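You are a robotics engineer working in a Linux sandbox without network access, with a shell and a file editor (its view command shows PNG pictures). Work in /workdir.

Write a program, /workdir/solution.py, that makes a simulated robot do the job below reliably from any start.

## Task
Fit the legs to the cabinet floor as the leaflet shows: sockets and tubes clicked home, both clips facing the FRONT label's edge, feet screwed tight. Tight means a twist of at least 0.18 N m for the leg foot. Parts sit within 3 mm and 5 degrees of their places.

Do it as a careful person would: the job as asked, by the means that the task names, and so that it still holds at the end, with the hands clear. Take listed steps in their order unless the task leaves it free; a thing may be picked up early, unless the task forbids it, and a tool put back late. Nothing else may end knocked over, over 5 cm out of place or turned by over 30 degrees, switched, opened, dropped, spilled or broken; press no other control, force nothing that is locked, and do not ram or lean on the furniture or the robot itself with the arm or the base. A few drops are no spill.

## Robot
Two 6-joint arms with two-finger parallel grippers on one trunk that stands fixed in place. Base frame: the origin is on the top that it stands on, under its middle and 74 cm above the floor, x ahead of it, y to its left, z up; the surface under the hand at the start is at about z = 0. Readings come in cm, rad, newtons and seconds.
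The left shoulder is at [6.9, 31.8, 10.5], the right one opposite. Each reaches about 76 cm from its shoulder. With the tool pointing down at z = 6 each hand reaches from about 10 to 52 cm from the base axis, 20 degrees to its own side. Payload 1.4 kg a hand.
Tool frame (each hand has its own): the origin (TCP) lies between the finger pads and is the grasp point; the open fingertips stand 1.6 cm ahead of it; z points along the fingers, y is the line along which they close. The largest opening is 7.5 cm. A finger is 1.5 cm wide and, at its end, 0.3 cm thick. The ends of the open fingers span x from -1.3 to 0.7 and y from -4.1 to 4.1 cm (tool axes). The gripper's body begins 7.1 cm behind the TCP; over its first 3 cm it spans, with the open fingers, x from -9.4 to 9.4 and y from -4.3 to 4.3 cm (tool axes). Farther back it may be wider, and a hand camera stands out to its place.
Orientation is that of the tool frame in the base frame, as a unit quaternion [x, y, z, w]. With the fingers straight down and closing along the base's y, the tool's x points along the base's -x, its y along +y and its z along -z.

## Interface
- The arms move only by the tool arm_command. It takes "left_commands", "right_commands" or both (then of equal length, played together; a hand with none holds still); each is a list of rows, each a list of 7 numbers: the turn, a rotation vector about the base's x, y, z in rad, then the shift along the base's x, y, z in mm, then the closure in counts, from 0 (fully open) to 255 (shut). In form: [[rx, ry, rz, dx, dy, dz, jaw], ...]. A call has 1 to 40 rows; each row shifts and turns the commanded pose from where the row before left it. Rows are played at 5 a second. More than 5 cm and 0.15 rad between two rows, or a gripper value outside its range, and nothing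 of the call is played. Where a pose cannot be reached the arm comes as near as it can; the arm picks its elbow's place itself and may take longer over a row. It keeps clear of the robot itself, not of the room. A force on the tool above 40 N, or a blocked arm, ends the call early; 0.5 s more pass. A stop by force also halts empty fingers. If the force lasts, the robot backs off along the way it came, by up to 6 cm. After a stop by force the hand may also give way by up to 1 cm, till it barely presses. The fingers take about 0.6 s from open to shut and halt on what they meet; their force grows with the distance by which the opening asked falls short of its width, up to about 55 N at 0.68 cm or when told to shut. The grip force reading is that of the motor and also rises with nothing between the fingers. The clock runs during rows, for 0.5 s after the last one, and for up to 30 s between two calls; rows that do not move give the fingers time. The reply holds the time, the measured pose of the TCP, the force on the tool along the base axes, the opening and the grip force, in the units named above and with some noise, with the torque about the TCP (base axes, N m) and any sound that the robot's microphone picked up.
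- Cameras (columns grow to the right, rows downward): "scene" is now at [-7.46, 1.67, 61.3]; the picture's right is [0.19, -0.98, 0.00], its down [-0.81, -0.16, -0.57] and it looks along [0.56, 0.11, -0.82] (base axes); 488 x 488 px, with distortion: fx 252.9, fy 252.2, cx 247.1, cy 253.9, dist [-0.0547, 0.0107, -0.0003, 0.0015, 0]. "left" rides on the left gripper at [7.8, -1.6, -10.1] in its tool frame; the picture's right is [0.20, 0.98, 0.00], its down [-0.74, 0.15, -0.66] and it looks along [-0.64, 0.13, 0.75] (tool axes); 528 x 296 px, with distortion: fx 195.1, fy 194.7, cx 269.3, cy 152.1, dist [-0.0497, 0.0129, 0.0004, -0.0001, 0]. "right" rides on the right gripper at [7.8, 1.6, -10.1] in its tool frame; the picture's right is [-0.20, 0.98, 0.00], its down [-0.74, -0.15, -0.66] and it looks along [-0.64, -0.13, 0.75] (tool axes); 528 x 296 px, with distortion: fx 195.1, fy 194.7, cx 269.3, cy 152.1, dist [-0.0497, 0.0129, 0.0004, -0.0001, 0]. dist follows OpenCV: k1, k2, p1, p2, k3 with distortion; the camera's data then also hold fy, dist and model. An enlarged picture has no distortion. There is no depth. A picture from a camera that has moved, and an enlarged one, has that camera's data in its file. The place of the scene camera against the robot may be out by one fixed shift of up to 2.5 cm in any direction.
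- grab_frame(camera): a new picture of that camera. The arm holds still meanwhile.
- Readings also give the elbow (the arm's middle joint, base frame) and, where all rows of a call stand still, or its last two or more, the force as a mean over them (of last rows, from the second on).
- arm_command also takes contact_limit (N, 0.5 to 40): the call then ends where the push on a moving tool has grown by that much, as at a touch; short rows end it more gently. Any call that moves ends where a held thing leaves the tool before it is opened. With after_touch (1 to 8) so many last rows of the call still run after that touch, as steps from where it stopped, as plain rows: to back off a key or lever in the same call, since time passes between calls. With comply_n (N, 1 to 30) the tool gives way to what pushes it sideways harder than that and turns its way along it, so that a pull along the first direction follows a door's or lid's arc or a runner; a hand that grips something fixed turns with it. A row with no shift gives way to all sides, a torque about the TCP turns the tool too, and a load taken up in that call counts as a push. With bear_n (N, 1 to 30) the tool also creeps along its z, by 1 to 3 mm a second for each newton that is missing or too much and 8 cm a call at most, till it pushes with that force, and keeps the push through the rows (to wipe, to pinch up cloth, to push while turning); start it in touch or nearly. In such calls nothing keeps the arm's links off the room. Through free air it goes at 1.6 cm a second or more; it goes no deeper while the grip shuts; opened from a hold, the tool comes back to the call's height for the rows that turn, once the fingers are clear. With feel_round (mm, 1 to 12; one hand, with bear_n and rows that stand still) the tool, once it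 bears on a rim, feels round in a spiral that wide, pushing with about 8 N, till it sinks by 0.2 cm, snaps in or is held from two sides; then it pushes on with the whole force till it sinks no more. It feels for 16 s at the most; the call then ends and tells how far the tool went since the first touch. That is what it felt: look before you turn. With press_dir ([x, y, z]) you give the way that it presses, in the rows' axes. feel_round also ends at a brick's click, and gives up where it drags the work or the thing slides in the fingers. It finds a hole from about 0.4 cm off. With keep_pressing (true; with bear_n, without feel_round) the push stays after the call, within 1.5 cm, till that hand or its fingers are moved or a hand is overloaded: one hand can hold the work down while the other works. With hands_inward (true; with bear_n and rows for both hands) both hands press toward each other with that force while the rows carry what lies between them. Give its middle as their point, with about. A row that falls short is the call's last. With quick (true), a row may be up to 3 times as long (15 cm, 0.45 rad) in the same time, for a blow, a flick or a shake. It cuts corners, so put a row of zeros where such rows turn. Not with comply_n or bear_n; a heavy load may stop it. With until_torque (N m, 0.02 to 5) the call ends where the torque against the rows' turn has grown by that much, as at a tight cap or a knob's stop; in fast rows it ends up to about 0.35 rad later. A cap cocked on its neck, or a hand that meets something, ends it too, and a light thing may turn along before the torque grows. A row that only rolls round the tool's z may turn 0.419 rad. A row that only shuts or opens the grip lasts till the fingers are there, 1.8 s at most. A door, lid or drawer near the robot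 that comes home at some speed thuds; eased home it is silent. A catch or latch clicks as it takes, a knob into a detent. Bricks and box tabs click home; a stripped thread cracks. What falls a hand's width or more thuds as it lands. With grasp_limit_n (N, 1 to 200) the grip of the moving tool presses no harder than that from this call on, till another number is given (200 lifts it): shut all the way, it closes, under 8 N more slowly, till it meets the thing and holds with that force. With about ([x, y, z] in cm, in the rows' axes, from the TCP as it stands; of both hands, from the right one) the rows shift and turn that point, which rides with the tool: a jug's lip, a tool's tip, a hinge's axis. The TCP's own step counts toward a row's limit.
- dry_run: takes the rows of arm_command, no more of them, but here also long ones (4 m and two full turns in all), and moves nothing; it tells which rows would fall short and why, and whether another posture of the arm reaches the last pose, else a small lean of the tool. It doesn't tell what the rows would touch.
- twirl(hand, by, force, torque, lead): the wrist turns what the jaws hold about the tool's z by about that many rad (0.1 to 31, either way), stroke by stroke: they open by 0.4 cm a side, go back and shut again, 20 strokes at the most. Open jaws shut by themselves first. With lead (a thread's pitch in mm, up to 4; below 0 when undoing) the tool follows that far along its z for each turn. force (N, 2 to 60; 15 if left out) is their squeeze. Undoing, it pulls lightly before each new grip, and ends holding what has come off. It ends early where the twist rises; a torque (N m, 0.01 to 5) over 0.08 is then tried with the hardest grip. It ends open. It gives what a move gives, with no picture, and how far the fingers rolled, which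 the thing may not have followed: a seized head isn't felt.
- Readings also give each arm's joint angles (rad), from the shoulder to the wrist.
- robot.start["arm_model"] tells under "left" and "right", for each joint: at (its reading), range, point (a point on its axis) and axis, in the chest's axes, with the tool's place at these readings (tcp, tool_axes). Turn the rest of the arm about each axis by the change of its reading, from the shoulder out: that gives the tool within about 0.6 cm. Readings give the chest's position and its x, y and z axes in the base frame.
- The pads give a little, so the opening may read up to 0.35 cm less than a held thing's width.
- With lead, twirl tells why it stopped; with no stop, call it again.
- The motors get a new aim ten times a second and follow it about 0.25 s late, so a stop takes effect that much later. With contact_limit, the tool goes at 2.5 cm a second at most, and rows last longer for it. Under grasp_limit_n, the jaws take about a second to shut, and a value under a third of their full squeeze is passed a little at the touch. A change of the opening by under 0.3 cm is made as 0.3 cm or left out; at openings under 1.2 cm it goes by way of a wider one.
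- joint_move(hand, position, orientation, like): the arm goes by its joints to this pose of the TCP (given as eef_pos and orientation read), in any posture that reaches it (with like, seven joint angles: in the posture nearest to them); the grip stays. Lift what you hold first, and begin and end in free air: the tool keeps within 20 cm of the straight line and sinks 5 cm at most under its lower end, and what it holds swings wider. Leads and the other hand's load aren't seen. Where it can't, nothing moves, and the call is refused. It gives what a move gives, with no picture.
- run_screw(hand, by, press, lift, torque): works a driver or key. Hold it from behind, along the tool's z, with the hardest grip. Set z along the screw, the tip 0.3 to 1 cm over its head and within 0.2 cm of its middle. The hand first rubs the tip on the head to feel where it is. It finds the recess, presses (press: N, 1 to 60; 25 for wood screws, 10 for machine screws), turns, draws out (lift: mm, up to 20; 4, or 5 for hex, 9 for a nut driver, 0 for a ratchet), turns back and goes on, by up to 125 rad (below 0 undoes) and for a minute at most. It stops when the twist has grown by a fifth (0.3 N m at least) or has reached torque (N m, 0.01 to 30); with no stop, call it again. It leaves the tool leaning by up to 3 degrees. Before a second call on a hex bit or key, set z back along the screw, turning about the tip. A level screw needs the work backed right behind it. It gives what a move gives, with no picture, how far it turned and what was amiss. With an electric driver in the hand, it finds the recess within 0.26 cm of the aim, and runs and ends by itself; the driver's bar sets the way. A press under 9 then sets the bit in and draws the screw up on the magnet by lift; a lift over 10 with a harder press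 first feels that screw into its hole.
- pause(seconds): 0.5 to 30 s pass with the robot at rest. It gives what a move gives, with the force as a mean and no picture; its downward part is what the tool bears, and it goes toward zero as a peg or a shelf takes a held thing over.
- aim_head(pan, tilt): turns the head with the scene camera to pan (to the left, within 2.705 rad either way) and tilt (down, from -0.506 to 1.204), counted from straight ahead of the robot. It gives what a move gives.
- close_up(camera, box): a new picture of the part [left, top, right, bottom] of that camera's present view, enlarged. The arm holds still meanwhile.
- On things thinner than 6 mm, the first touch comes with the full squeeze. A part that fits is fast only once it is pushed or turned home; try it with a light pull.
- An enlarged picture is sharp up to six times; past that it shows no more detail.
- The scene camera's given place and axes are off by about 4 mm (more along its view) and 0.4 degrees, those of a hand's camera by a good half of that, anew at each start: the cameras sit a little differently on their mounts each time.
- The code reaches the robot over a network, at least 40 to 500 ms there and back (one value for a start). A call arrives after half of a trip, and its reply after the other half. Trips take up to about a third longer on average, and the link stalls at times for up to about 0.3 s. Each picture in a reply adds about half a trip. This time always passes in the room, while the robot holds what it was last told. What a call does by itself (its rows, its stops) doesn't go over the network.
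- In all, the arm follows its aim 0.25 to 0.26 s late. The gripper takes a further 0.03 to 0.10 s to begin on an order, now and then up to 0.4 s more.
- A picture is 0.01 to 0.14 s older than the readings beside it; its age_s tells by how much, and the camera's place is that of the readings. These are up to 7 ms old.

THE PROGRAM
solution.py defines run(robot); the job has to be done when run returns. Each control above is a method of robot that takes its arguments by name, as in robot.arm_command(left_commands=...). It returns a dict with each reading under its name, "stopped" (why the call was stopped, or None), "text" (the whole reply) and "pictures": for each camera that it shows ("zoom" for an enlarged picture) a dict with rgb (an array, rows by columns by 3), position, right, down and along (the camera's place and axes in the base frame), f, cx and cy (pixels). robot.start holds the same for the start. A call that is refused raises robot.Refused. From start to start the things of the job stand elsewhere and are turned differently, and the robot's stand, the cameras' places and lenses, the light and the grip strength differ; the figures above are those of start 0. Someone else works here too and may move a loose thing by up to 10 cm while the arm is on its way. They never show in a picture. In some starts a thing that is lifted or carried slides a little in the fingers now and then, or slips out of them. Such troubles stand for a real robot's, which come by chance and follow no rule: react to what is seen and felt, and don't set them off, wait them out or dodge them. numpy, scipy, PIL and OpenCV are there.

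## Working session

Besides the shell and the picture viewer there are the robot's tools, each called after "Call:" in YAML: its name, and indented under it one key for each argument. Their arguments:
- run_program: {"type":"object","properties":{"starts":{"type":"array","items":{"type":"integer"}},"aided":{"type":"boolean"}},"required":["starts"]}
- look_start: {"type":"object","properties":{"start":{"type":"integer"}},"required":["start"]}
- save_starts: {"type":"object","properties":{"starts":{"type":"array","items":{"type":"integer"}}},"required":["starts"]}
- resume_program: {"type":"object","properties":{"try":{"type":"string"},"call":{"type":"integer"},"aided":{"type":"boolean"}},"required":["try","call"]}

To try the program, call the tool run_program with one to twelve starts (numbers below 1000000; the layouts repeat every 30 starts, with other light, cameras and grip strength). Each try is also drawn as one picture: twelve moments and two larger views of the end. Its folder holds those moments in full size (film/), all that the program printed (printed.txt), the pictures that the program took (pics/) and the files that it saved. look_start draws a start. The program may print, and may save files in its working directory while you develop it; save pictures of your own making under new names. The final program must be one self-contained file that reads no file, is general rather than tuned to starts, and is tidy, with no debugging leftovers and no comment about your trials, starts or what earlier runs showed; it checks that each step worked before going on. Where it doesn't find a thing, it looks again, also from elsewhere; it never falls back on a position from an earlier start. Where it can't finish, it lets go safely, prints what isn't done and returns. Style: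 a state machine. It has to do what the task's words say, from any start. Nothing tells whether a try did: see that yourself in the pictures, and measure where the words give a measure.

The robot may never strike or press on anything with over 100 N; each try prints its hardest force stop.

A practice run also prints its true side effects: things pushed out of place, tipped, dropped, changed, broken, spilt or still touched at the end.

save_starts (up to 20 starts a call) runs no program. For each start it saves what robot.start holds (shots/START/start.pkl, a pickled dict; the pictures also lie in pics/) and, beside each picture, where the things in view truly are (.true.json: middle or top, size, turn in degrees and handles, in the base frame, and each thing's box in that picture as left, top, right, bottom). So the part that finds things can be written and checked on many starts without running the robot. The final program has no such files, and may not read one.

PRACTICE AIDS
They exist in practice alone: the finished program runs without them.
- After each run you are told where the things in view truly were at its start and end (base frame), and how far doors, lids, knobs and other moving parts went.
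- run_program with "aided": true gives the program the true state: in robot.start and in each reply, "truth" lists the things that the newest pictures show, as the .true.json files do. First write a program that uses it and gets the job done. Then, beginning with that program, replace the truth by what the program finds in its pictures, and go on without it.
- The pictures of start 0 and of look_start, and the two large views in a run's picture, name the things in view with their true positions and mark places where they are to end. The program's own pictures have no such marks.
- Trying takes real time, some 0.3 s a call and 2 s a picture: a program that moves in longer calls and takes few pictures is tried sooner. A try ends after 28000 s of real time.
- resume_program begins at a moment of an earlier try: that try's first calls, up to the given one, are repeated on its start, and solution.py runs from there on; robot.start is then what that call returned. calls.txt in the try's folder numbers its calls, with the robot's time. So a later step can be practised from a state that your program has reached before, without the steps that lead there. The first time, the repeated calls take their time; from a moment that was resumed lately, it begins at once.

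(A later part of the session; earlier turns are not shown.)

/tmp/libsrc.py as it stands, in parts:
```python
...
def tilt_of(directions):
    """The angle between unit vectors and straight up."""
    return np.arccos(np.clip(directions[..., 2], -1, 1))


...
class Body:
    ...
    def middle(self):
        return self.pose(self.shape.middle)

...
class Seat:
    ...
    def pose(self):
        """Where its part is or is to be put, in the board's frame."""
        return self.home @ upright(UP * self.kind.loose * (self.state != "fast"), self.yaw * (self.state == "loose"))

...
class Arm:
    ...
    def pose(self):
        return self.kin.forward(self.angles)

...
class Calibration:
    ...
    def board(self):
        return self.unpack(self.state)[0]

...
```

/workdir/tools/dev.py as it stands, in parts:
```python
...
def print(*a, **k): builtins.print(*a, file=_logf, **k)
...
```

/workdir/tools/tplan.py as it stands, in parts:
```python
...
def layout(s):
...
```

```bash
cd /workdir && cat src/h_find.py src/j_eyes.py
```

```text
# ---------------------------------------------------------------- finding things in pictures

WORK_AREA = np.array([[-6.0, -95.0], [74.0, 95.0]])
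MAP_SCALE = 3.0
PART_SCALE = 8.0


def resized(view, factor):
    rgb = cv2.resize(view.rgb, None, fx=factor, fy=factor, interpolation=cv2.INTER_AREA if factor < 1 else cv2.INTER_CUBIC)
    (f, fy), (cx, cy) = view.focal * factor, (view.centre + 0.5) * factor - 0.5
    right, down, along = view.pose.R.T
    return View(dict(rgb=rgb, right=right, down=down, along=along, position=view.pose.p, f=f, fy=fy, cx=cx, cy=cy, dist=view.dist))


def map_of(views, level):
    """The work area at one level as if seen from far above, pieced together from the views."""
    (near, right), (far, left) = WORK_AREA
    xs, ys = np.arange(far, near, -1 / MAP_SCALE), np.arange(left, right, -1 / MAP_SCALE)
    points = grid(xs, ys, [level]).reshape(len(xs), -1, 3)
    best = np.argmax([unit(points - view.pose.p) @ view.pose.axis for view in views], 0)
    rgb = np.choose(best[..., None], [view.sample(view.rgb, view.project(points)) for view in views])
    return View(dict(rgb=rgb, right=-LEFT, down=-AHEAD, along=-UP, position=UP * (level + 1e4), f=1e4 * MAP_SCALE,
                     cx=left * MAP_SCALE, cy=far * MAP_SCALE))


def flat_slack(shift, yaw, height=0.0, tilt=0.0):
    return [shift, shift, height, tilt, tilt, yaw]


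def guess_board(chart):
    """The board's rough pose, from its yellow face and the blue FRONT label on it."""
    warmth, greenness, _ = np.moveaxis(chart.colours - chart.wood, 2, 0)
    patches, count = ndimage.label(ndimage.binary_opening(warmth + 1.5 * greenness > 0.35, iterations=2))
    label, guesses = grid(*np.linspace(*FRONT_LABEL, 8).T, [0]), []
    for patch in 1 + np.nonzero(np.bincount(patches.ravel())[1:] > 450 * MAP_SCALE ** 2)[0]:
        outline = chart.on_level(np.argwhere(patches == patch)[:, ::-1], BOARD_TOP)
        middle, sides, angle = cv2.minAreaRect(outline[:, :2].astype(np.float32))
        if np.abs(np.sort(sides) - (26, 40)).max() < 5:
            yaw = math.radians(angle + 90 * (sides[0] > sides[1]))
            guesses += [upright([*middle, BOARD_TOP], yaw + flip) for flip in (0, np.pi)]
    blueness = [np.mean(chart.sample(warmth, chart.project(guess(label))) < -0.75) for guess in guesses]
    return guesses[np.argmax(blueness)] if guesses and max(blueness) > 0.15 else None


def best_placed(view, shape, poses, reach, slack, screens=(), count=4):
    """Tries the shape near each of the poses and returns the pose that matches best, with its match."""
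    starts = []
    for pose in poses:
        fit = Fit([view], [Body(shape, pose)], pose, slack, screens)
        starts += [(score, fit.motion_of(state) @ pose) for score, state in fit.starts(view, reach, 2)]
    fits = [Fit([view], [Body(shape, pose)], pose, slack, screens).refine() for _, pose in sorted(starts, key=lambda s: -s[0])[:count]]
    best = max(fits, key=lambda fit: fit.match, default=None)
    return (best.motion @ best.frame, best.match) if best else (None, 0.0)


def find_holder(views):
    middle = [*WORK_AREA.mean(0), HOLDER_TOP]
    poses = [upright(middle, yaw) for yaw in np.radians(np.arange(0, 90, 5))]
    pose, match = best_placed(map_of(views, HOLDER_TOP), HOLDER, poses, WORK_AREA[1, 1] * MAP_SCALE, flat_slack(200, 0.05), count=6)
    return pose if match > 0.35 else None


def find_leaflet(view, board):
    poses = [upright([x, board.p[1] + y, 0], yaw) for x, y, yaw in grid([42, 52, 62], [-15, -5, 5, 15], np.arange(-0.21, 0.22, 0.07))]
    pose, match = best_placed(view, LEAFLET, poses, 9 * view.scale_at(poses[0].p), flat_slack(30, 0.05))
    return pose if match > 0.5 else None


class PartFinder:
    """Explains the patches of a picture that are grey, not wooden, by parts in their resting postures."""

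    def __init__(self, view, world, screens, known, around, area=WORK_AREA):
        factor = PART_SCALE / view.scale_at(around)
        self.view = resized(view, min(factor, 1.5))
        self.world, self.screens = world, list(screens)
        warmth, greenness, brightness = np.moveaxis(self.view.colours, 2, 0)
        self.tone = brightness / self.view.wood[2]
        self.grey = (warmth < self.view.wood[0] - 0.19) & (warmth > -0.3) & (np.abs(greenness) < 0.25)
        self.hidden = np.zeros_like(self.grey)
        for screen in self.screens:
            if screen.shape not in (BOARD, HOLDER):
                self.hidden |= screen.silhouette(self.view, 4)
        printed = Body(BOARD_PRINT, world.board).silhouette(self.view) & ~self.on_board_face()
        self.open = self.grey & ~self.hidden & ~printed & ~self.wide_patches()
        ground = self.ground(3.0)[..., :2]
        self.searched = ((ground > area[0]) & (ground < area[1])).all(2)
        for part in known:
            self.claim(part)

    def ground(self, level):
        width, height = self.view.size
        return self.view.on_level(grid(np.arange(height), np.arange(width))[:, ::-1], level).reshape(height, width, 3)

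    def on_board_face(self):
        x, y, _ = np.moveaxis(self.world.board.inv()(self.ground(BOARD_TOP)), 2, 0)
        return (np.abs(x) < 12.7) & (np.abs(y) < 19.7) & ((np.abs(y) > 5.8) | (x > 4.3) | (np.abs(x + 4.65) < 4.35))

    def wide_patches(self):
        """Pale areas that are too wide for a part."""
        disc = cv2.getStructuringElement(cv2.MORPH_ELLIPSE, (int(7 * PART_SCALE) | 1,) * 2)
        pale = (self.grey & (self.tone > 1.1)).astype(np.uint8)
        return ndimage.binary_dilation(cv2.morphologyEx(pale, cv2.MORPH_OPEN, disc), iterations=4) & (self.tone > 1.0)

    def claim(self, part):
        covered = part.silhouette(self.view)
        self.screens.append(part)
        self.hidden |= covered
        self.open &= ~ndimage.binary_dilation(covered, iterations=4)

    def find(self, kinds, limit=25, least=0.48):
        found = []
        for _ in range(limit):
            density = cv2.GaussianBlur(self.open.astype(np.float32), (0, 0), 1.1 * PART_SCALE) * self.searched
            row, column = np.unravel_index(np.argmax(density), density.shape)
            if density[row, column] < 0.42:
                break
            part = self.explain(np.array([column, row]), kinds, least)
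            if part:
                found.append(part)
                self.claim(part)
            self.open &= np.hypot(*(np.indices(density.shape) - np.array([row, column])[:, None, None])) > 1.5 * PART_SCALE
        return found

    def explain(self, seed, kinds, least):
        """The part that best accounts for the patch round this pixel, if any does."""
        near = tuple(slice(max(0, c - 8), c + 9) for c in seed[::-1])
        tones = self.tone[near][self.open[near]]
        kinds = [kind for kind in kinds if np.mean((tones > kind.tone[0]) & (tones < kind.tone[1])) > 0.15] if len(tones) else []
        best = None
        for rank in range(3):
            for part in [part for kind in kinds for part in self.starts(kind, kind.postures[rank], seed)]:
                self.polish(part)
                part.score -= 0.03 * rank
                if part.score > (best.score if best else least):
                    best = part
            if best and best.score > 0.72:
                break
        return best

    def starts(self, kind, posture, seed):
        """Where near the seed the kind's edges match best in this posture, and where they do when it is turned round."""
        height = posture(kind.shape.middle)[2]
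        level = self.world.level(self.view.on_level(seed, height + BOARD_TOP))
        spot = self.view.on_level(seed, height + level) - UP * height
        reach = int(0.8 * kind.shape.radius * self.view.scale_at(spot))
        starts = []
        for yaw in np.arange(0, 6.2, np.pi / 14) if kind.has_yaw(posture) else [0.0]:
            part = Part(kind, upright(spot, yaw) @ posture)
            points, directions = seen_edges(self.view, [part], gap=3.0)
            if len(points) >= 25:
                scores = shift_scores(self.view, *edge_pixels(self.view, points, directions), reach, 1.5)
                scores += 0.3 * self.fill_scores(part, reach) - 0.3
                row, column = np.unravel_index(np.argmax(scores), scores.shape)
                pixel = seed + np.array([column, row]) - reach
                base = self.view.on_level(pixel, height + self.world.level(self.view.on_level(pixel, height + level))) - UP * height
                starts.append((scores[row, column], yaw, Part(kind, upright(base, yaw) @ posture)))
        starts = sorted((start for start in starts if start[0] > 0.07), key=lambda start: -start[0])
        turned = [start for start in starts if abs(wrap(start[1] - starts[0][1])) > 2.5]
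        return [start[2] for start in starts[:2] + turned[:1]]

    def fill_scores(self, part, reach):
        """How much of the part's outline is filled with unexplained grey, for each shift of up to reach pixels each way."""
        covered = part.silhouette(self.view).astype(np.float32)
        left, top, width, height = cv2.boundingRect(covered.astype(np.uint8))
        filled = np.pad(self.open + 0.7 * self.hidden, reach, constant_values=0.7).astype(np.float32)
        filled = filled[top:top + height + 2 * reach, left:left + width + 2 * reach]
        return cv2.matchTemplate(filled, covered[top:top + height, left:left + width], cv2.TM_CCORR) / covered.sum()

    def polish(self, part):
        """Fits the part closely and scores it by its edges and by how much of its outline has its colour."""
        slack = flat_slack(1.5, 0.2 if part.kind.has_yaw(part.pose) else 0, 0.25)
        fit = Fit([self.view], [part], Pose(None, part.middle), slack, self.screens).refine((7, 5, 3, 2))
        part.pose = fit.motion @ part.pose
        covered = part.silhouette(self.view, 1)
        inside = ndimage.binary_erosion(covered, iterations=2) & ~self.hidden
        whole = len(part.shape.edges(part.pose.inv()(self.view.pose.p), 0.3)[0])
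        shown = len(seen_edges(self.view, [part], self.screens, 0.3 * self.view.scale_at(part.middle))[0])
        crowded = any(screen.gap(part.corners).min() < -1.3 for screen in self.screens)
        if crowded or shown < 0.45 * whole or inside.sum() < 20:
            return
        low, high = part.kind.tone
        right_tone = low < np.median(self.tone[inside]) < high
        part.score = right_tone * fit.match * self.grey[inside].mean() ** 2 * min(1.0, shown / whole + 0.15)


def find_parts(tiles, world, screens):
    """The parts on a survey's tiles, each a spot and a view. A tile first answers for the area nearest to its spot;
    what is missing then is sought on the whole tiles."""
    spots, parts = np.array([spot[:2] for spot, _ in tiles]), []
    for overlap in (1, 20):
        for spot, view in tiles:
            halfway, offset = (spots + spot[:2]) / 2, spots - spot[:2]
            area = (np.where(offset < -1, halfway - overlap, WORK_AREA[0]).max(0),
                    np.where(offset > 1, halfway + overlap, WORK_AREA[1]).min(0))
            known = [part for part in parts if part.score > 0.62]
            kinds = KINDS if overlap == 1 else world.missing(known)
            if kinds:
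                parts = merged(world, parts + PartFinder(view, world, screens, known, spot, area).find(kinds))
    return parts


def merged(world, parts):
    """The best of the sightings of each part, and no more parts than are still needed."""
    kept = []
    for part in sorted(parts, key=lambda part: -part.score):
        if part.kind in world.missing(kept) and all(other.gap(part.middle[None])[0] > 0.8 for other in kept):
            kept.append(part)
    return kept

# ---------------------------------------------------------------- looking

LOCAL_SLACK = [0.6, 0.6, 0.6, 0.02, 0.02, 0.02]


class Eyes:
    """The three cameras. What a hand's camera finds is given in that arm's own reckoning of where it is."""

    def __init__(self, link, arms, world):
        self.link, self.arms, self.world = link, arms, world
        self.head_shift, self.head_error = np.zeros(3), Pose()
        self.wide = {camera: link.picture(camera) for camera in ("scene", *HANDS)}
        for side, arm in arms.items():
            told = Pose(Rotation.from_quat(arm.read("orientation")).as_matrix(), arm.read("eef_pos"))
            arm.mount = told.inv() @ self.wide[side].told

    def placed(self, camera, view):
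        arm = self.arms.get(camera)
        view.pose = arm.pose @ arm.mount @ arm.mount_error if arm else view.told.shifted(self.head_shift) @ self.head_error
        return view

    def look(self, camera):
        self.wide[camera] = self.placed(camera, self.link.picture(camera))
        return self.wide[camera]

    def zoom(self, camera, point, radius):
        wide = self.placed(camera, self.wide[camera])
        half = min(radius * wide.scale_at(point), wide.size.min() / 2 - 1)
        middle = np.clip(wide.project(point), half, wide.size - half)
        return self.placed(camera, self.link.picture(camera, [*(middle - half), *(middle + half)]))

    def face(self, point):
        """Turns the head toward a point and takes a picture."""
        x, y, z = point - self.wide["scene"].told.p * [1, 0, 1]
        self.link.call("aim_head", pan=math.atan2(y, x), tilt=min(1.2, math.atan2(-z, math.hypot(x, y))))
        return self.look("scene")

    def fingers(self, arm, margin=0.3):
        return Body(gripper_shape(arm.width, margin), arm.pose)

    def robot_bodies(self):
        return POLE + [body for arm in self.arms.values()
                       for body in (*arm_base(arm.kin), *arm_links(arm.kin, arm.angles), self.fingers(arm))]

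    def screens(self, arm, point, without=None):
        """The fingers, and what stands near enough to the point to hide it from the hand's camera."""
        near = [body for body in self.world.bodies(without) if np.linalg.norm(body.middle - point) < 22 and body.shape.radius < 8]
        return [self.fingers(arm), *near]

    def part(self, arm, part, without=None):
        """Where a part that is expected under the hand is, and how well it matches."""
        view = self.zoom(arm.side, part.middle, part.shape.radius + 2.5)
        has_yaw = part.kind.has_yaw(part.pose)
        fit = Fit([view], [part], Pose(None, part.middle), flat_slack(1.5, 0.4 * has_yaw, 0.5, 0.015),
                  self.screens(arm, part.middle, without or part))
        yaws = np.arange(-0.63, 0.64, 0.09) if has_yaw else [0]
        fit.search(2 * view.scale_at(part.middle), [[0, 0, 0, 0, 0, yaw] for yaw in yaws], count=6 if has_yaw else 3)
        return fit.motion @ part.pose, fit.match * (fit.count > 50)

    def parts(self, arm, kinds, around, without=None):
        """The parts in the hand's whole picture that are not known yet. Each likely patch is looked at closely."""
        world, view, found = self.world, self.look(arm.side), []
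        screens = world.assembly() + world.furniture() + self.robot_bodies()
        known = [part for part in world.parts if part is not without]
        for patch in PartFinder(view, world, screens, known, around).find(kinds, 10, least=0.25):
            if np.linalg.norm(patch.middle - view.pose.p) < 50:
                close, area = self.zoom(arm.side, patch.middle, 8), patch.middle[:2] + [[-4], [4]]
                found += PartFinder(close, world, screens, known + found, patch.middle, area).find(kinds, 3)
        return found

    def held(self, arm, kind, hold):
        """The held part's pose in the tool's frame."""
        part = Body(kind.shape, arm.pose @ hold)
        view, fingers = self.zoom(arm.side, part.middle, kind.shape.radius + 1.2), [self.fingers(arm, 0.15)]
        scale, skew = view.scale_at(part.middle), 0.02 if kind.round else 0.06
        fit = Fit([view], [part], arm.pose, [0.5, 0.3, 0.5, skew, 0.08, skew], fingers).search(0.7 * scale)
        if fit.match < 0.62:
            slid = Fit([view], [part], arm.pose, [1.5, 0.3, 1.5, skew, 0.3, 3 * skew], fingers)
            slid.search(2.2 * scale, [[0, 0, 0, 0, lean, 0] for lean in np.arange(-0.6, 0.61, 0.12)], count=6, reaches=(12, 8, 5, 3, 2))
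            fit = slid if slid.match > fit.match + 0.04 else fit
        if fit.match < 0.4:
            raise Trouble(f"the {kind.name} in the {arm.side} hand cannot be made out")
        return arm.pose.inv() @ fit.motion @ part.pose

    def site(self, arm, point, screens=(), without=None):
        """The motion that takes the board and its legs to where the hand sees them, or None."""
        views = [self.look(arm.side), self.zoom(arm.side, point, 6.5)]
        screens, bodies = [self.fingers(arm, 0.4), *screens, *self.world.parts], self.world.assembly(without)
        if without:
            screens.append(Body(without.kind.shape, self.world.board @ without.pose))
        for far in (False, True):
            fit = Fit(views, bodies, Pose(None, point), flat_slack(4, 0.15, 0.6, 0.02) if far else LOCAL_SLACK, screens)
            if far:
                fit.search(70, [[0, 0, 0, 0, 0, yaw] for yaw in np.arange(-0.2, 0.21, 0.04)], count=5, reaches=(12, 8, 5, 3, 2))
            else:
                fit.scan(1.35)
            board, *legs = [body.moved(fit.motion) for body in bodies]
            outline = Fit(views, [board], board.pose, np.zeros(6), screens + legs).refine((3,))
            if fit.count > 60 and fit.match > 0.48 and (outline.match > 0.62 or outline.count < 25):
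                return fit.motion
        return None

    def seated(self, view, seat, site, screens):
        """How high over its home a seat's part is seen, how far it is turned, and how well it matches."""
        kind, home, best = seat.kind, site @ self.world.board @ seat.home, (0.0, 0.0, 0.0)
        screens = [body.moved(site) for body in self.world.assembly(seat)] + list(screens)
        for height, yaw in grid(np.unique([0, kind.loose / 2, kind.loose]), [0] if kind.round else [0, -0.2, 0.2, -0.45, 0.45]):
            fit = Fit([view], [Body(kind.shape, home)], home, [0.06, 0.06, 1.0, 0.01, 0.01, 0.5 * (not kind.round)], screens)
            fit.state = np.array([0, 0, height, 0, 0, yaw])
            fit.refine((10, 6, 4, 3, 2))
            best = max(best, (fit.match * (fit.count > 25), fit.state[2], fit.state[5]))
        return best[1], best[2], best[0]
```

```bash
cd /workdir && cat tools/t31.py; echo ------; cat tools/t32.py; echo ------; cat tools/an21.py; echo -----; cat tools/an22.py; echo ----; cat tools/exp_guard.py; echo ----; cat tools/mk.sh; ls runs/041_start69 | head -50
```

```text
from lib import *
import glob
for run,ns in (('041_start69',[655,694,735,769,810,844,885]),('040_start39',[505])):
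  for n in ns:
    name,j=unp(f'{run}/s{n:04d}.pkl'); a=j.take.arm; T=j.part.pose@j.take.tool; q=a.angles_for(T)
    P,ax,tool=a.kin.chain(q); S=j.planner.around(a,j.part,[j.part])
    print(run,n,'q',q.round(2),'wrist',P[4].round(1),'r %.1f'%np.hypot(*(P[4]-a.kin.base)[:2]),'knuckle',P[3].round(1),'tool z',T.axis.round(2),'x',T.R[:,0].round(2),'open %.1f'%j.take.opening,'clear',S.clearance(q[None],j.take.opening).round(2),'motor',S.clearance((q-a.offsets)[None],j.take.opening).round(2))
print(a.kin.base,np.degrees(a.offsets))
------
from lib import *
name,j=unp('041_start69/s0655.pkl'); a=j.take.arm; part=j.part; G=grasps_of(FOOT); T=part.pose@G.tools
print(a.kin.low,a.kin.high)
S=j.planner.around(a,part,[part]); S0=Surroundings(a,floor=-99)
lean=tilt_of(-T.axis); rows=[]
def parts(q,op):
    out={}
    joints,_,tools=a.kin.chain(q[None]); base,shoulder,elbow,knuckle,wrist=(joints[:,k,None] for k in range(5))
    hand=hand_points([op]); points,needs=tools(hand[...,:3]),hand[...,3]; root,upper=base*[1,1,0],unit(elbow-shoulder)
    along=np.clip(((points-shoulder)*upper).sum(-1,keepdims=True),0,UPPER_ARM)
    u=(np.linalg.norm(points-shoulder-along*upper,axis=-1)-5.9-needs+.5)[0]; b=(np.linalg.norm(points-root-UP*np.clip(points[...,2:],0,11),axis=-1)-5.2-needs+.5)[0]
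    th=S.gaps(points[0],needs[0])
    return 'upper %.1f %s base %.1f %s things %.1f %s'%(u.min(),hand[0,u.argmin(),:3].round(0),b.min(),hand[0,b.argmin(),:3].round(0),th.min(),hand[0,th.argmin(),:3].round(0))
for k in np.nonzero(lean<0.95)[0]:
    qs=[a.solve(T.R[k][None],T.p[k][None]+UP*h) for h in (0,2.5,5)]; room=min(x[1][0] for x in qs)
    if room>-0.05:
        q=np.vstack([x[0] for x in qs]); c=S.clearance(q,7.2); rows.append((c.min(),k,room,q[0],c,q[c.argmin()]))
for c,k,room,q,cs,qm in sorted(rows,key=lambda r:-r[0])[:16]: print('%.2f'%c,'lean %d h %.1f'%(np.degrees(lean[k]),G.tools.p[k,2]),'room %.2f'%room,q.round(2),parts(qm,7.2))
------
from tplan import *
import re
from collections import Counter
D=pickle.load(open('../runs/042_start1/dry.pkl','rb'))
link=Link(FakeRobot(1)); A=Arm(link,'right'); B=A.kin.base
ev={0:[],200:[]}; ok={0:[],200:[]}; first={0:[],200:[]}; why=Counter()
for jaw,q,t in D:
    m=re.search(r'\(row (\d+): ([^;]*);',t); k=int(m[1])-1 if m else len(q); first[jaw].append(k); why[m[2] if m else t[:30]]+=1
    if k>6: ok[jaw]+=list(q[6:k])
    if m and k>6 and 'meet' in m[2]: ev[jaw].append((q[k]+q[k-1])/2)
def dseg(P,a,b):
    t=np.clip(((P-a)*(b-a)).sum(-1)/np.maximum(((b-a)**2).sum(-1),1e-9),0,1); return np.linalg.norm(P-a-t[...,None]*(b-a),axis=-1)
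if __name__=='__main__':
    print(why); print({j:(len(ev[j]),len(ok[j])) for j in ev}); d=np.array(first[200])-np.array(first[0][:300]); print('jaw effect',Counter(d.tolist()))
    S=Surroundings(A,floor=-99); E=np.array(ev[0]); O=np.array(ok[0])
    print('model at events',np.percentile(S.clearance(E,7.5),[0,10,25,50,75,90,100]).round(1),'ok',np.percentile(S.clearance(O,7.5),[0,10,25,50,75,90,100]).round(1))
    J,_,T=A.kin.chain(E); print('event tcp height',np.histogram(T.p[:,2],np.arange(2,16))[0])
    TP=grid(np.arange(-10,10.1,1.0),np.arange(-6,6.1,1.5),np.arange(-18,2.1,1.0))
    Jo,_,To=A.kin.chain(O[::2]); 
    Ob={'upper':lambda J,P:dseg(P,J[:,1,None],J[:,2,None]),'sh':lambda J,P:dseg(P,J[:,1,None],J[:,1,None])}
    for h0,h1 in ((0,3),(0,5),(0,7),(0,10.5),(3,3),(5,5),(7,7),(9,9)): Ob['col%s_%s'%(h0,h1)]=lambda J,P,h0=h0,h1=h1:dseg(P,B*[1,1,0]+UP*h0,B*[1,1,0]+UP*h1)
    opts=[]
    for on,f in Ob.items():
        r=np.min([f(Jo[i:i+500],To[i:i+500](TP)).min(0) for i in range(0,len(Jo),500)],0); X=f(J,T(TP))-r
        opts+=[(on,TP[k],r[k],X[:,k]) for k in range(len(r)) if r[k]>2]
    left=np.ones(len(E),bool)
    for _ in range(9):
        o=max(opts,key=lambda o:(np.exp(-np.maximum(o[3],0)**2/.3**2)*left).sum()); hit=(o[3]<.3)&left
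        print('  ',o[0],o[1],round(o[2],1),hit.sum(),np.median(o[3][hit]).round(2)); left&=~hit
    print('left',left.sum())
-----
from an21 import *
from scipy.optimize import minimize
E={j:np.array(ev[j]) for j in ev}; O={j:np.array(ok[j]) for j in ok}; OP={0:7.5,200:7.5*55/255}
def frames(Q):
    J,_,T=A.kin.chain(Q); sw=turn_about(UP,Q[:,0]); up=sw@turn_about(LEFT,Q[:,1])
    return T,Pose(sw,np.tile(B*[1,1,0],(len(Q),1))),Pose(up,J[:,1])
FP=np.array([(x,y,z) for x,y,z,_ in FINGER_POINTS])
def fingers(op): f=FP+[0,op/2,0]; return np.vstack([f,f*[1,-1,1]])
if __name__=='__main__':
    ims=[]
    for which in (1,2):
        P=[]
        for j in O:
            F=frames(O[j]); P.append((F[which].inv()@F[0])(np.vstack([fingers(OP[j]),BODY_POINTS[:20,:3]])).reshape(-1,3))
        P=np.vstack(P); row=[]
        for h in ((1.5,3.5,5.5,7.5,9.5,11.5,13.5) if which==1 else (-4,-2,0,2,4,6,9)):
            im=np.full((200,200,3),255,np.uint8); S=P[np.abs(P[:,2]-h)<.75]
            for v in range(0,200,10): im[v,:]=im[:,v]=(225,225,225)
            im[100,:]=im[:,100]=(0,0,255)
            u=np.round(100+10*S[:,:2]).astype(int); u=u[((u>=0)&(u<200)).all(1)]; im[u[:,1],u[:,0]]=0
            cv2.putText(im,str(h),(2,15),0,.5,(255,0,0)); row.append(im)
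        ims.append(np.hstack(row))
    cv2.imwrite('/tmp/v.png',np.vstack(ims))
----
def run(robot):
    link = Link(robot); arms = {h: Arm(link, h) for h in HANDS}; a = arms['right']
    for x in arms.values():
        x.follow(x.rows_through([x.angles, Surroundings(x).lifted(x.angles, 12)])); x.follow(x.rows_through([x.angles, x.rest_angles]))
    q0 = np.array([-0.6, 0.0, 1.7, 1.2, 0, 0]); a.follow(a.rows_through([a.angles, q0])); a.aim = None; a.known_aim()
    rng = np.random.default_rng(0); D = []
    for jaw in (0, 200):
        a.play([a.aim] * 5, [jaw] * 5); rng = np.random.default_rng(0); n = 0
        while n < (900 if jaw == 0 else 300):
            r, b = rng.uniform(6, 16), rng.uniform(-2.0, 1.2)
            R = tool_turn(rng.uniform(0, 6.28), rng.uniform(0, 0.8), np.pi * rng.integers(2))
            hs = np.linspace(15, 2, 33); p = a.kin.base * [1, 1, 0] + [r * np.cos(b), r * np.sin(b), 0] + np.outer(hs, UP)
            q, room = a.solve(np.tile(R, (33, 1, 1)), p); ok = room > 0.02
            if not ok[-1] or ok.sum() < 12 or not ok[np.argmax(ok):].all(): continue
            q = q[ok]; top = q[0]
            mid = np.array([top[0], 0, 1.8, 1.2, top[4], top[5]])
            path = np.vstack([np.linspace(a.aim, mid, 5)[1:], np.linspace(mid, top, 4)[1:-1], q]); last = a.kin.forward(a.aim); rows = []
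            for x in path:
                P = a.kin.forward(x); rows.append([*rotvec(P.R @ last.R.T).tolist(), *(10 * (P.p - last.p)).tolist(), jaw]); last = P
            try: t = robot.dry_run(right_commands=rows)['text']
            except robot.Refused as e: t = 'REFUSED ' + str(e)
            D.append((jaw, path, t)); n += 1
    pickle.dump(D, open('dry.pkl', 'wb'))
----
#!/bin/bash
# mk.sh ['python lines'] : dev build;  mk.sh final : clean build
cd /workdir
if [ "$1" = final ]; then cat src/[a-z]_*.py > solution.py; else (cat src/[a-y]_*.py tools/dev.py; echo "$1") > solution.py; fi
python3 -c "import ast;ast.parse(open('solution.py').read())"
calls.txt
drag.txt
f001_add.png
f002_add.png
f003_add.png
f004_add.png
f005_add.png
f006_add.png
f007_add.png
f008_add.png
f009_add.png
f010_add.png
f011_add.png
f012_add.png
f013_add.png
f014_add.png
f015_add.png
f016_add.png
f017_add.png
f018_add.png
f019_part.png
f020_held.png
f021_site.png
f022_held.png
f023_site.png
f024_part.png
f025_part.png
f026_part.png
f027_held.png
f028_site.png
f029_part.png
f030_held.png
f031_site.png
f032_part.png
f033_held.png
f034_site.png
f035_part.png
f036_held.png
f037_site.png
f038_part.png
f039_held.png
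f040_site.png
f041_part.png
f042_held.png
f043_site.png
f044_part.png
f045_held.png
f046_site.png
f047_part.png
f048_part.png
```

```bash
cd /workdir && cat tools/tplan.py; cat tools/sum.py; ls tools
```

```text
from lib import *
import glob
NM={'leg socket':SOCKET,'leg tube':TUBE,'leg foot':FOOT,'toe kick clip':CLIP}
def layout(s):
    T={}
    for fn in glob.glob(f'../shots/{s}/pics/*.true.json'):
        for t in json.load(open(fn))['things']: T[(t['name'],tuple(t['centre']))]=t
    for fn in glob.glob(f'../runs/017_start{s}/log.pkl'):
        for e in pickle.load(open(fn,'rb')):
            for t in e['truth']: T[(t['name'],tuple(t['centre']))]=t
    W=World()
    for t in T.values():
        c=np.array(t['centre']); y=np.radians(t['yaw'])
        if 'cabinet' in t['name']: W.board=upright([*c[:2],2]); W.leaflet=upright([c[0]+18.5,c[1],0])
        if 'holder' in t['name']: W.holder=upright([*c[:2],2.2],y)
        if t['name'] in NM:
            k=NM[t['name']]; z=max(0,t['foot_top_z'][0])
            if k is CLIP: P=upright([c[0]-.75*np.sin(y),c[1]+.75*np.cos(y),0],y-np.pi/2)
            elif t['tilt']>20: P=upright([*c[:2],0],y+np.pi)@k.postures[1]
            else: P=upright([*c[:2],z])
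            W.parts.append(Part(k,P))
    return W
class FakeRobot:
    def __init__(s,n): s.start=pickle.load(open(f'../shots/{n}/start.pkl','rb'))
def setq(a,q): a.link.readings[a.side+'_joint angles']=a.kin.to_reading(q)
def tilt(P): return round(math.degrees(math.acos(min(1,-P.axis[2]))))
def sim(s,verbose=False):
    W=layout(s); link=Link(FakeRobot(s)); arms={h:Arm(link,h) for h in HANDS}; PL=Planner(W,arms); out=[]; rows=0; t0=time.time()
    for a in arms.values(): setq(a,a.rest_angles)
    def go(a,P,op,load=None):
        nonlocal rows
        q=a.angles_for(P); r=PL.around(a).route(q,op,load); rows+=len(r); setq(a,q)
    for seat in W.seats:
        k=seat.kind; G=grasps_of(k); line=''
        if not [p for p in W.parts if p.kind is k]: seat.state='fast'; out.append('-'); continue
        try:
            part=PL.choose_part(seat)
            for n in range(5):
                pl=PL.plan_pick(part,seat)
                if pl is None: raise Trouble('no pick %s'%part.middle)
                tk,stand=pl; a=tk.arm; tool=part.pose@tk.tool; hold=tk.tool.inv(); w=tk.width
                go(a,tool.shifted(UP*HOVER),opening_for(w)); W.parts.remove(part)
                put=PL.plan_put(a,part,hold,w,None if stand else seat,stand)
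                if put is None: raise Trouble('put None %s stand %s opening %.1f width %.1f'%(a.side,stand and stand.p,tk.opening,w))
                go(a,put.shifted(UP*(HOVER if stand else k.depth+2)),w,np.c_[hold(k.shape.corners[::4]),np.full(len(k.shape.corners[::4]),.5)])
                line+='%s%d/%d>%d'%(a.side[0].upper(),tilt(tk.tool),tilt(tool),tilt(put))
                if not stand: break
                line+='@%d,%d '%tuple(stand.p[:2]); part.pose=stand; W.parts.append(part)
            seat.state='loose'
            if k in(SOCKET,TUBE) and press_costs(a,put[None])[0]>=NO_WAY:
                tk=PL.plan_regrip(seat,W.board@seat.pose); line+=' re%s%d'%(tk.arm.side[0].upper(),tilt(tk.tool))
            if k is FOOT:
                a,lean,h0,h1=PL.plan_strokes(seat); line+=' s%s%d:%.1f'%(a.side[0].upper(),round(np.degrees(lean)),h0-h1)
        except Trouble as e: line+=' !!'+str(e); W.parts=[p for p in W.parts if p is not part]
        seat.state='fast'; out.append(line)
    print(s,W.board.p[:2],'%.0fs'%(time.time()-t0),'rows',rows)
    for a,b in ((0,4),(4,8),(8,10),(10,14)): print('    ',' | '.join(out[a:b]))
if __name__=='__main__':
    for k in KINDS: t0=time.time(); g=grasps_of(k); print(k.name,len(g.widths),g.families.max()+1,round(time.time()-t0,2))
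    for s in map(int,sys.argv[1:]): sim(s)
"sum.py RUNPREFIX... [-cN]: setbacks with context"
import sys,glob,re
c=int(next((a[2:] for a in sys.argv if a.startswith('-c')),2))
for a in sys.argv[1:]:
  if a.startswith('-'): continue
  for run in sorted(glob.glob('/workdir/runs/'+a+'*')):
    try: L=[l.rstrip() for l in open(run+'/log.txt')]
    except FileNotFoundError: continue
    n=lambda w: sum(bool(re.match(r'\[\d+\] t=\d+ '+w,l)) for l in L)
    print('==',run.split('/')[-1],' '.join('%s %d'%(w.lower(),n(w)) for w in 'SURVEY SEARCH PICK SET_DOWN REGRIP SCREW PUT_BACK'.split() if n(w)),'miss',sum('enter False' in l for l in L),'|',' '.join(x[:150] for x in L[-2:] if not x.startswith(' ')))
    k=0
    for i,l in enumerate(L):
        if k>=8: break
        if l.startswith(('Setback','Traceback')) or ('~' in l and not re.search('None (heard: snap|stops so)|torque grew',l)):
            k+=1; st=next((x for x in L[i::-1] if x.startswith('[')),'')
            if l.startswith('Setback'):
                print('  ',st[:130])
                for x in L[max(0,i-c):i]:
                    if not x.startswith('['): print('     ',x.strip()[:150])
            print('    >',l.strip()[:170])
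_a.py
an1.py
an10.py
an11.py
an12.py
an13.py
an14.py
an15.py
an16.py
an17.py
an18.py
an2.py
an20.py
an21.py
an22.py
an23.py
an24.py
an3.py
an4.py
an5.py
an6.py
an7.py
an8.py
an9.py
dev.py
e1.py
e2.py
e3.py
e4.py
e5.py
exp_base.py
exp_guard.py
kin0.py
lib.py
mc.py
mk.sh
reach.py
refine.py
show.py
sub.py
sum.py
surv.py
t12.py
t13.py
t14.py
t15.py
t16.py
t17.py
t18.py
t19.py
t20.py
t21.py
t22.py
t23.py
t24.py
t25.py
t26.py
t27.py
t28.py
t29.py
t30.py
t31.py
t32.py
tfind.py
tile.py
tplan.py
truth.py
tsite.py
```

```bash
cd /workdir/tools && python3 t32.py; python3 t31.py; cat lib.py; cat dev.py; python3 - <<'E'
from tplan import *
for s in range(20):
    W=layout(s); out=[]
    for p in W.parts:
        for b in ((6,-30),(6,30)):
            r=np.hypot(*(p.middle[:2]-b))
            if r<17: out.append('%s(%.0f,%.0f) r%.1f tilt%d'%(p.kind.name,*p.middle[:2],r,np.degrees(tilt_of(p.pose.axis))))
    print(s,W.board.p[:2],out)
E
```

```text
[-2.583 -1.536  0.035 -1.536 -1.536 -2.059] [3.019 2.059 3.054 1.536 1.536 2.059]
-0.44 lean 20 h 4.0 room 0.15 [-1.28 -0.14  2.42  1.16 -0.18  0.53] upper -0.4 [ 1. -6. -3.] base 2.2 [ 1. -6. -3.] things 0.7 [-1.  4.  2.]
-0.45 lean 28 h 4.6 room 0.09 [-1.33 -0.01  2.36  1.23 -0.23  0.45] upper -0.4 [  8.  -1. -10.] base 2.4 [ 1. -5. -1.] things 0.6 [-1.  4. -1.]
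-0.48 lean 20 h 4.6 room 0.12 [-1.28 -0.15  2.4   1.19 -0.18  0.53] upper -0.5 [ 1. -6. -3.] base 2.2 [ 1. -6. -3.] things 1.0 [-1.  4.  2.]
-0.52 lean 28 h 4.0 room 0.11 [-1.33  0.01  2.37  1.2  -0.23  0.45] upper -0.5 [  8.  -1. -10.] base 2.4 [ 1. -5. -1.] things 0.6 [-1. -4. -1.]
-0.54 lean 20 h 2.8 room 0.20 [-1.28 -0.11  2.45  1.1  -0.18  0.53] upper -0.5 [  8.  -1. -10.] base 2.2 [  8.  -1. -10.] things 0.3 [-1. -4.  2.]
-0.56 lean 27 h 4.6 room 0.09 [-0.29 -0.03  2.38  1.22  0.25 -0.5 ] upper -0.6 [ 1.  6. -3.] base 2.1 [ 1.  5. -2.] things -0.2 [-9.  4. -7.]
-0.58 lean 36 h 4.6 room 0.04 [-1.37  0.13  2.31  1.27 -0.27  0.39] upper -0.6 [  8.  -1. -10.] base 2.4 [ 1. -4.  0.] things 0.6 [-1.  4. -1.]
-0.61 lean 36 h 4.0 room 0.07 [-1.37  0.15  2.32  1.24 -0.27  0.39] upper -0.6 [  8.  -1. -10.] base 2.4 [ 1. -4.  0.] things 0.6 [-1.  4. -1.]
-0.63 lean 28 h 2.8 room 0.16 [-1.33  0.04  2.4   1.14 -0.23  0.45] upper -0.6 [  8.  -1. -10.] base 2.4 [ 1. -5. -1.] things 0.4 [-1. -4.  2.]
-0.65 lean 36 h 2.8 room 0.12 [-1.37  0.18  2.34  1.19 -0.27  0.39] upper -0.6 [  8.  -1. -10.] base 2.4 [ 1. -4.  0.] things 0.5 [ 1.  4. -2.]
-0.68 lean 44 h 4.1 room 0.03 [-1.39  0.29  2.28  1.3  -0.3   0.33] upper -0.7 [  8.  -1. -10.] base 2.5 [ 1. -4.  2.] things 0.6 [-1. -4. -1.]
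-0.68 lean 43 h 4.7 room 0.02 [-0.22  0.25  2.3   1.3   0.33 -0.36] upper -0.4 [  8.   1. -10.] base 2.3 [1. 4. 0.] things -0.7 [ -9.   4. -10.]
-0.68 lean 44 h 2.9 room 0.08 [-1.39  0.32  2.29  1.24 -0.3   0.33] upper -0.7 [  8.  -1. -10.] base 2.5 [ 1. -4.  2.] things 0.6 [-1.  4.  0.]
-0.68 lean 44 h 4.7 room 0.00 [-1.39  0.27  2.27  1.32 -0.3   0.33] upper -0.7 [  8.  -1. -10.] base 2.5 [ 1. -4.  2.] things 0.6 [-1.  4. -1.]
-0.71 lean 44 h 2.9 room 0.12 [-1.54  0.26  2.37  1.19 -0.37  0.42] upper -0.7 [ 1. -6. -3.] base 1.9 [ 1. -5. -2.] things 1.8 [-1.  4.  0.]
-0.73 lean 35 h 4.0 room 0.08 [-0.25  0.12  2.35  1.23  0.29 -0.43] upper -0.3 [  8.   1. -10.] base 2.2 [ 1.  5. -1.] things -0.7 [ -9.   4. -10.]
041_start69 655 q [-1.28 -0.14  2.42  1.16 -0.18  0.53] wrist [ 11.4 -47.9  18.1] r 18.7 knuckle [ 12.  -50.   25.2] tool z [ 0.09  0.33 -0.94] x [0.24 0.91 0.34] open 7.2 clear [-0.37] motor [-0.56]
041_start69 694 q [-1.33  0.01  2.37  1.2  -0.23  0.45] wrist [ 10.9 -49.7  16.6] r 20.3 knuckle [ 11.6 -52.7  23.3] tool z [ 0.12  0.45 -0.88] x [0.23 0.85 0.47] open 7.2 clear [-0.53] motor [-0.7]
041_start69 735 q [-0.29 -0.03  2.38  1.22  0.25 -0.5 ] wrist [ 24.9 -35.7  17.2] r 19.7 knuckle [ 27.8 -36.5  24. ] tool z [-0.45 -0.12 -0.88] x [-0.85 -0.23  0.47] open 7.2 clear [-0.51] motor [-0.7]
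041_start69 769 q [-1.28 -0.14  2.42  1.16 -0.18  0.52] wrist [ 11.3 -47.9  18.1] r 18.7 knuckle [ 12.  -50.   25.2] tool z [ 0.09  0.33 -0.94] x [0.24 0.91 0.34] open 7.2 clear [-0.39] motor [-0.58]
041_start69 810 q [-0.29 -0.03  2.38  1.22  0.25 -0.5 ] wrist [ 24.9 -35.7  17.2] r 19.7 knuckle [ 27.8 -36.5  24. ] tool z [-0.45 -0.12 -0.88] x [-0.85 -0.23  0.47] open 7.2 clear [-0.51] motor [-0.7]
041_start69 844 q [-1.33  0.01  2.37  1.2  -0.23  0.45] wrist [ 10.8 -49.7  16.6] r 20.3 knuckle [ 11.6 -52.7  23.3] tool z [ 0.12  0.45 -0.88] x [0.23 0.85 0.47] open 7.2 clear [-0.54] motor [-0.71]
041_start69 885 q [-0.29 -0.03  2.38  1.22  0.25 -0.5 ] wrist [ 24.9 -35.7  17.2] r 19.7 knuckle [ 27.8 -36.5  24. ] tool z [-0.45 -0.12 -0.88] x [-0.85 -0.23  0.47] open 7.2 clear [-0.5] motor [-0.69]
040_start39 505 q [-1.27 -0.13  2.41  1.16 -0.18  0.53] wrist [ 11.5 -48.   18.1] r 18.9 knuckle [ 12.2 -50.1  25.2] tool z [ 0.09  0.33 -0.94] x [0.24 0.91 0.34] open 7.2 clear [-0.19] motor [-0.41]
[  6.   -30.    10.49] [-1.677  0.059 -0.008  0.372 -1.354  0.546]
import glob,os
_src=''.join(open(f).read() for f in sorted(glob.glob('/workdir/src/[a-y]_*.py')))
open('/tmp/libsrc.py','w').write(_src)
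exec(compile(_src,'/tmp/libsrc.py','exec'))
import pickle,json,sys,time
np.set_printoptions(precision=3,suppress=True,linewidth=170)
from tile import tile
def readpose(e,h): return Pose(Rotation.from_quat(e['read'][h+'_orientation']).as_matrix(),e['read'][h+'_eef_pos'])
def draw(view,bodies,screens=(),scale=1,gamma=0.7,col=(0,0,255),gap=4,im=None):
    if im is None:
        im=(255*(view.rgb[...,::-1]/255.)**gamma).astype(np.uint8)
        im=cv2.resize(im,None,fx=scale,fy=scale,interpolation=cv2.INTER_CUBIC)
    if bodies:
        p,d=seen_edges(view,bodies,screens,gap)
        for u in (view.project(p)+.5)*scale-.5: im[int(round(u[1])),int(round(u[0]))]=col; im[int(round(u[1])),int(round(u[0]))+1]=col if scale>1 else im[int(round(u[1])),int(round(u[0]))+1]
    return im
def kins():
    d=pickle.load(open('/workdir/shots/1/start.pkl','rb'))
    return {h:Kinematics(d['arm_model'][h],[0,0,10.5]) for h in HANDS}
def perr(A,B):
    "A relative to B in world axes: mm, deg"
    return np.r_[(A.p-B.p)*10,np.degrees(rotvec(A.R@B.R.T))]
_G=globals()
class _U(pickle.Unpickler):
    def find_class(s,m,n): return _G[n] if n in _G and not m.startswith(('numpy','builtins')) else super().find_class(m,n)
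    def persistent_load(s,n): return None if n=='robot' else eval(n,_G)
def unp(pattern):
    return _U(open(sorted(glob.glob('/workdir/runs/'+pattern))[0],'rb')).load()
def crop(view,bodies,screens=(),size=700,r=None,dots=True,gamma=0.6):
    b=bodies[0]; c=view.project(b.middle); r=r or b.shape.radius*view.scale_at(b.middle)*1.05; k=size/2/r
    M=np.array([[k,0,size/2-k*c[0]],[0,k,size/2-k*c[1]]])
    im=cv2.warpAffine((255*(view.rgb[...,::-1]/255.)**gamma).astype(np.uint8),M,(size,size),flags=cv2.INTER_CUBIC)
    if dots:
        p,d=seen_edges(view,bodies,screens,5)
        for u in view.project(p)@M[:,:2].T+M[:,2]: cv2.circle(im,(int(round(u[0])),int(round(u[1]))),1,(0,0,255),-1)
    return im


# ================= development wrapper (not part of the final program)
import pickle, time, builtins, os, io, traceback
np.set_printoptions(precision=2, suppress=True, linewidth=200)
_logf = open('log.txt', 'w', buffering=1)
def print(*a, **k): builtins.print(*a, file=_logf, **k)
_G = globals(); _N = [0]; _J = [None]; _STATE = ['']
def _t(): return _J[0].link.readings['t'] if _J[0] else 0
def _names():
    d = {id(v): k for k, v in _G.items() if isinstance(v, (type, Kind, Shape)) and not k.startswith('_') and getattr(v, '__module__', None) == Pose.__module__}
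    d.update({id(k.shape): n + '.shape' for n, k in _G.items() if isinstance(k, Kind) and not n.startswith('_')}); return d
class _P(pickle.Pickler):
    def persistent_id(s, o): return 'robot' if o is s.robot else s.names.get(id(o))
class _U(pickle.Unpickler):
    def persistent_load(s, n): return s.robot if n == 'robot' else eval(n, _G)
def _dump(obj, name):
    with open(name, 'wb') as f:
        p = _P(f); p.robot = _J[0].link.robot; p.names = _names(); p.dispatch_table = {View: lambda v: (object.__new__, (View,), {k: x for k, x in v.__dict__.items() if k in ('rgb', 'size', 'told', 'pose', 'focal', 'centre', 'dist')})} if False else {}
        p.dump(obj)
View.__getstate__ = lambda v: {k: x for k, x in v.__dict__.items() if k in ('rgb', 'size', 'told', 'pose', 'focal', 'centre', 'dist')}
_T = []; _B = [None]
def _truth(job):
    for t in _T:
        if 'cabinet' in t['name']: _B[0] = upright([*t['centre'][:2], 2], math.radians(t['yaw'] + 90))
    if not _B[0] or not job.hold: return ''
    part = job.arm.pose @ job.hold; c = part(job.part.shape.middle)
    ts = [t for t in _T if job.part.kind.name in t['name']]
    if not ts: return ''
    t = min(ts, key=lambda t: np.linalg.norm(t['centre'] - c)); home = (_B[0] @ job.seat.home)(job.part.shape.middle)
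    return 'true off %s thought %s yaw %s' % ((10 * (t['centre'] - home)).round(0), (10 * (c - (job.goal @ job.hold)(job.part.shape.middle))).round(1), t['yaw'])
_call = Link.call
def _c(self, control, **kw):
    _N[0] += 1; r = _call(self, control, **kw)
    if r.get('truth') and control in ('grab_frame', 'close_up'): _T[:] = r['truth']
    if control not in ('grab_frame', 'close_up'):
        extra = [l for l in r['text'].split('\n') if l and not l.startswith(('left_', 'right_', 'chest', 'head pan', 't:', 'right joints', 'left joints', 'taken', 'stops so far'))]
        if extra or r['stopped']: print('      ~', _N[0], r['t'], control, r['stopped'], ' | '.join(extra)[:260])
    return r
Link.call = _c
def _fs(f): return 'm%.2f n%d %s' % (f.match, f.count, (f.state * [10, 10, 10, 57.3, 57.3, 57.3]).round(1))
_FITS = []
_refine = Fit.refine
def _r(self, *a, **k):
    if self not in _FITS: _FITS.append(self)
    del _FITS[:-12]
    return _refine(self, *a, **k)
Fit.refine = _r
_K = [0]
def _shot(f, tag):
    _K[0] += 1; ims = []
    for v in f.views:
        im = (255 * (v.rgb[..., ::-1] / 255.) ** 0.7).astype(np.uint8); p, d = seen_edges(v, [b.moved(f.motion) for b in f.bodies], f.screens, 4)
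        for u in np.round(v.project(p)).astype(int): im[u[1], u[0]] = (0, 0, 255)
        ims.append(im)
    if SAVE: _dump((f.views, [b.moved(f.motion) for b in f.bodies], f.screens), 'f%03d_%s.pkl' % (_K[0], tag))
    cv2.imwrite('f%03d_%s.png' % (_K[0], tag), np.hstack(ims)); return 'f%03d' % _K[0]
def _wrap(cls, name):
    fn = getattr(cls, name)
    def w(self, *a, **k):
        _FITS.clear(); fits = _FITS
        try: return fn(self, *a, **k)
        finally:
            if fits:
                g = [f for f in fits if f.slack.max() < 1e-4]; fits = [f for f in fits if f not in g]
                f = max(fits, key=lambda f: f.match); print('    ', name, _fs(f), '(%d)' % len(fits), _shot(f, name), *['o%.2f/%d' % (x.match, x.count) for x in g])
    setattr(cls, name, w)
for _n in ('part', 'held', 'site', 'seated'): _wrap(Eyes, _n)
_wrap(Calibration, 'add')
def _after(cls, name, say):
    fn = getattr(cls, name)
    def w(self, *a, **k):
        r = fn(self, *a, **k); print('    ', name, say(self, r, *a)); return r
    setattr(cls, name, w)
def _ft(a): return 'F%s M%s w%s' % (a.read('ft_force'), a.read('moment'), a.width)
def _err(a, P): return np.r_[(a.pose.p - P.p) * 10, np.degrees(rotvec(a.pose.R @ P.R.T))].round(1)
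_after(Arm, 'exert', lambda a, r, q, *x: '%s %s %s' % (x, _err(a, a.kin.forward(q)), _ft(a)))
_after(Arm, 'bear', lambda a, r, path, *x: '%s %s %s' % (x, _err(a, a.kin.forward(path[-1])), _ft(a)))
_after(Arm, 'settle', lambda a, r, g, *x: _err(a, g))
_after(Job, 'enter', lambda j, r, g: '%s %s %s' % (r, _err(j.arm, g), _ft(j.arm)))
_follow = Arm.follow; _dragf = open('drag.txt', 'w', buffering=1)
def _f(a, path, opening=None, **k):
    before = a.angles; _follow(a, path, opening, **k); e = np.vstack([before, path])[-4:]
    if a.aim is None: return print('      ~ resync after follow', len(path), _N[0], (a.angles - path[-1]).round(3))
    builtins.print(int(a.side == 'left'), len(path), int(a.jaw > 250), *np.r_[a.angles, e[-1] - e[0], a.angles - before, a.aim - a.motor_angles, a.angles - path[-1]].round(4), file=_dragf)
Arm.follow = _f
_after(Arm, 'grip', lambda a, r, *x: _ft(a))
def _tilt(P): return round(math.degrees(math.acos(np.clip(-P.axis[2], -1, 1))))
def _state(name):
    fn = getattr(Job, name)
    def w(self):
        _J[0] = self; c0 = time.process_time()
        if name not in ('choose',): _dump((name, self), ('stock%04d.pkl' if name == 'take_stock' else 's%04d.pkl') % _N[0])
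        info = ''
        if name == 'pick': info = '%s %s at %s tilt %d grasp %d w%.1f tool %d stand %s' % (self.take.arm.side, self.seat, self.part.middle.round(1), 180 - _tilt(self.part.pose), _tilt(self.take.tool), self.take.width, _tilt(self.part.pose @ self.take.tool), self.stand and self.stand.p)
        if name == 'insert': info = _truth(self)
        if name in ('screw', 'regrip'): info = str(self.seat)
        if name != 'choose': print('[%d] t=%.0f %s %s' % (_N[0], _t(), name.upper(), info))
        r = fn(self)
        if name in ('take_stock', 'search'):
            w_ = self.world; print('     board', w_.board.p, round(w_.board.yaw, 3), 'leaflet', w_.leaflet.p, 'holder', w_.holder and w_.holder.p)
            print('     ', [(p.kind.name, *p.middle[:2].round(1).tolist(), 180 - _tilt(p.pose), round(float(p.score), 2)) for p in w_.parts], 'cpu %.1f' % (time.process_time() - c0))
        if name == 'take_stock': self.wides = self.tiles = None
        if name in ('recover', 'put_back') and _T: print('      truth', [(t['name'].split()[-1], *np.round(t['centre'], 1).tolist(), t.get('tilt')) for t in _T if 'holder' not in t['name']])
        if name == 'calibrate':
            for a in self.arms.values(): print('     ', a.side, np.degrees(a.offsets), a.mount_error.p)
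            print('      head', self.eyes.head_shift, 'rms', np.sqrt(np.mean(self.calibration.residuals(self.calibration.state)[39:] ** 2)).round(2))
        if STOP and STOP(self, name): return None
        return r
    w.__name__ = name; setattr(Job, name, w)
for _n in 'survey calibrate take_stock search choose shift pick carry set_down put_back align insert regrip press set_clip screw inspect recover give_up'.split(): _state(_n)
RESUME = STOP = AS = SAVE = None
def run(robot):
    try:
        if RESUME:
            u = _U(open('/workdir/runs/' + RESUME, 'rb')); u.robot = robot; name, job = u.load(); _J[0] = job; _N[0] = int(RESUME[-8:-4])
            job.link.readings.update(robot.start); job.__dict__ = {'origin': None, 'carries': 0, **job.__dict__}; job.run(getattr(job, AS or name))
        else:
            job = Job(robot); job.run(job.survey)
        print('END t=%.0f setbacks %d cpu %.0f' % (_t(), job.setbacks, time.process_time()))
        builtins.print('t=%.0f setbacks %d fast %d' % (_t(), job.setbacks, sum(s.state == 'fast' for s in job.world.seats)))
    except Exception:
        print(traceback.format_exc()); builtins.print(traceback.format_exc()[-400:])

# fault injection for practice: DROP = {'socket': [n-th carries...]} opens the jaws on the way
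DROP = {}; _CARRIES = {}; _rng = np.random.default_rng(); _travel = Job.travel
def _tr(job, arm, q, opening=None):
    if job.hold is not None:
        k = job.part.kind.name; _CARRIES[k] = _CARRIES.get(k, 0) + 1
        if _CARRIES[k] in DROP.get(k, ()):
            path = job.around(arm).route(q, arm.width, job.load()); n = max(2, int(len(path) * _rng.uniform(0.0, 0.8)))
            aims = arm.aims_along(path[:n + 3]); arm.play(aims, [255] * n + [0] * (len(aims) - n)); arm.set_opening(7.5, rows=3)
            print('   DROPPED', k, n, len(path), arm.pose.p); arm.aim = None
            raise Trouble('injected drop')
    return _travel(job, arm, q, opening)
Job.travel = _tr
0 [32. 21.] []
1 [ 32. -19.] ['socket(20,23) r15.4 tilt0', 'foot(9,-44) r14.5 tilt0']
2 [ 32. -19.] ['socket(15,20) r13.8 tilt0']
3 [ 32. -19.] []
4 [ 32. -19.] []
5 [ 32. -19.] []
6 [ 32. -19.] []
7 [ 27. -19.] ['socket(13,19) r12.8 tilt0']
8 [ 32. -19.] []
9 [ 32. -14.] []
10 [32. -9.] ['foot(14,-20) r12.5 tilt63', 'foot(14,-42) r14.7 tilt0']
11 [ 32. -19.] ['foot(11,-44) r15.3 tilt0']
12 [32. 21.] ['foot(13,-17) r14.8 tilt0']
13 [32. 21.] ['foot(17,-26) r11.6 tilt0']
14 [32. -9.] ['socket(16,20) r14.4 tilt0', 'tube(21,-36) r15.7 tilt0']
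15 [ 32. -19.] ['foot(10,-44) r15.0 tilt0']
16 [ 27. -19.] ['socket(18,22) r14.6 tilt0']
17 [ 32. -19.] []
18 [ 32. -19.] ['tube(13,-40) r12.6 tilt0']
19 [ 32. -19.] []
```

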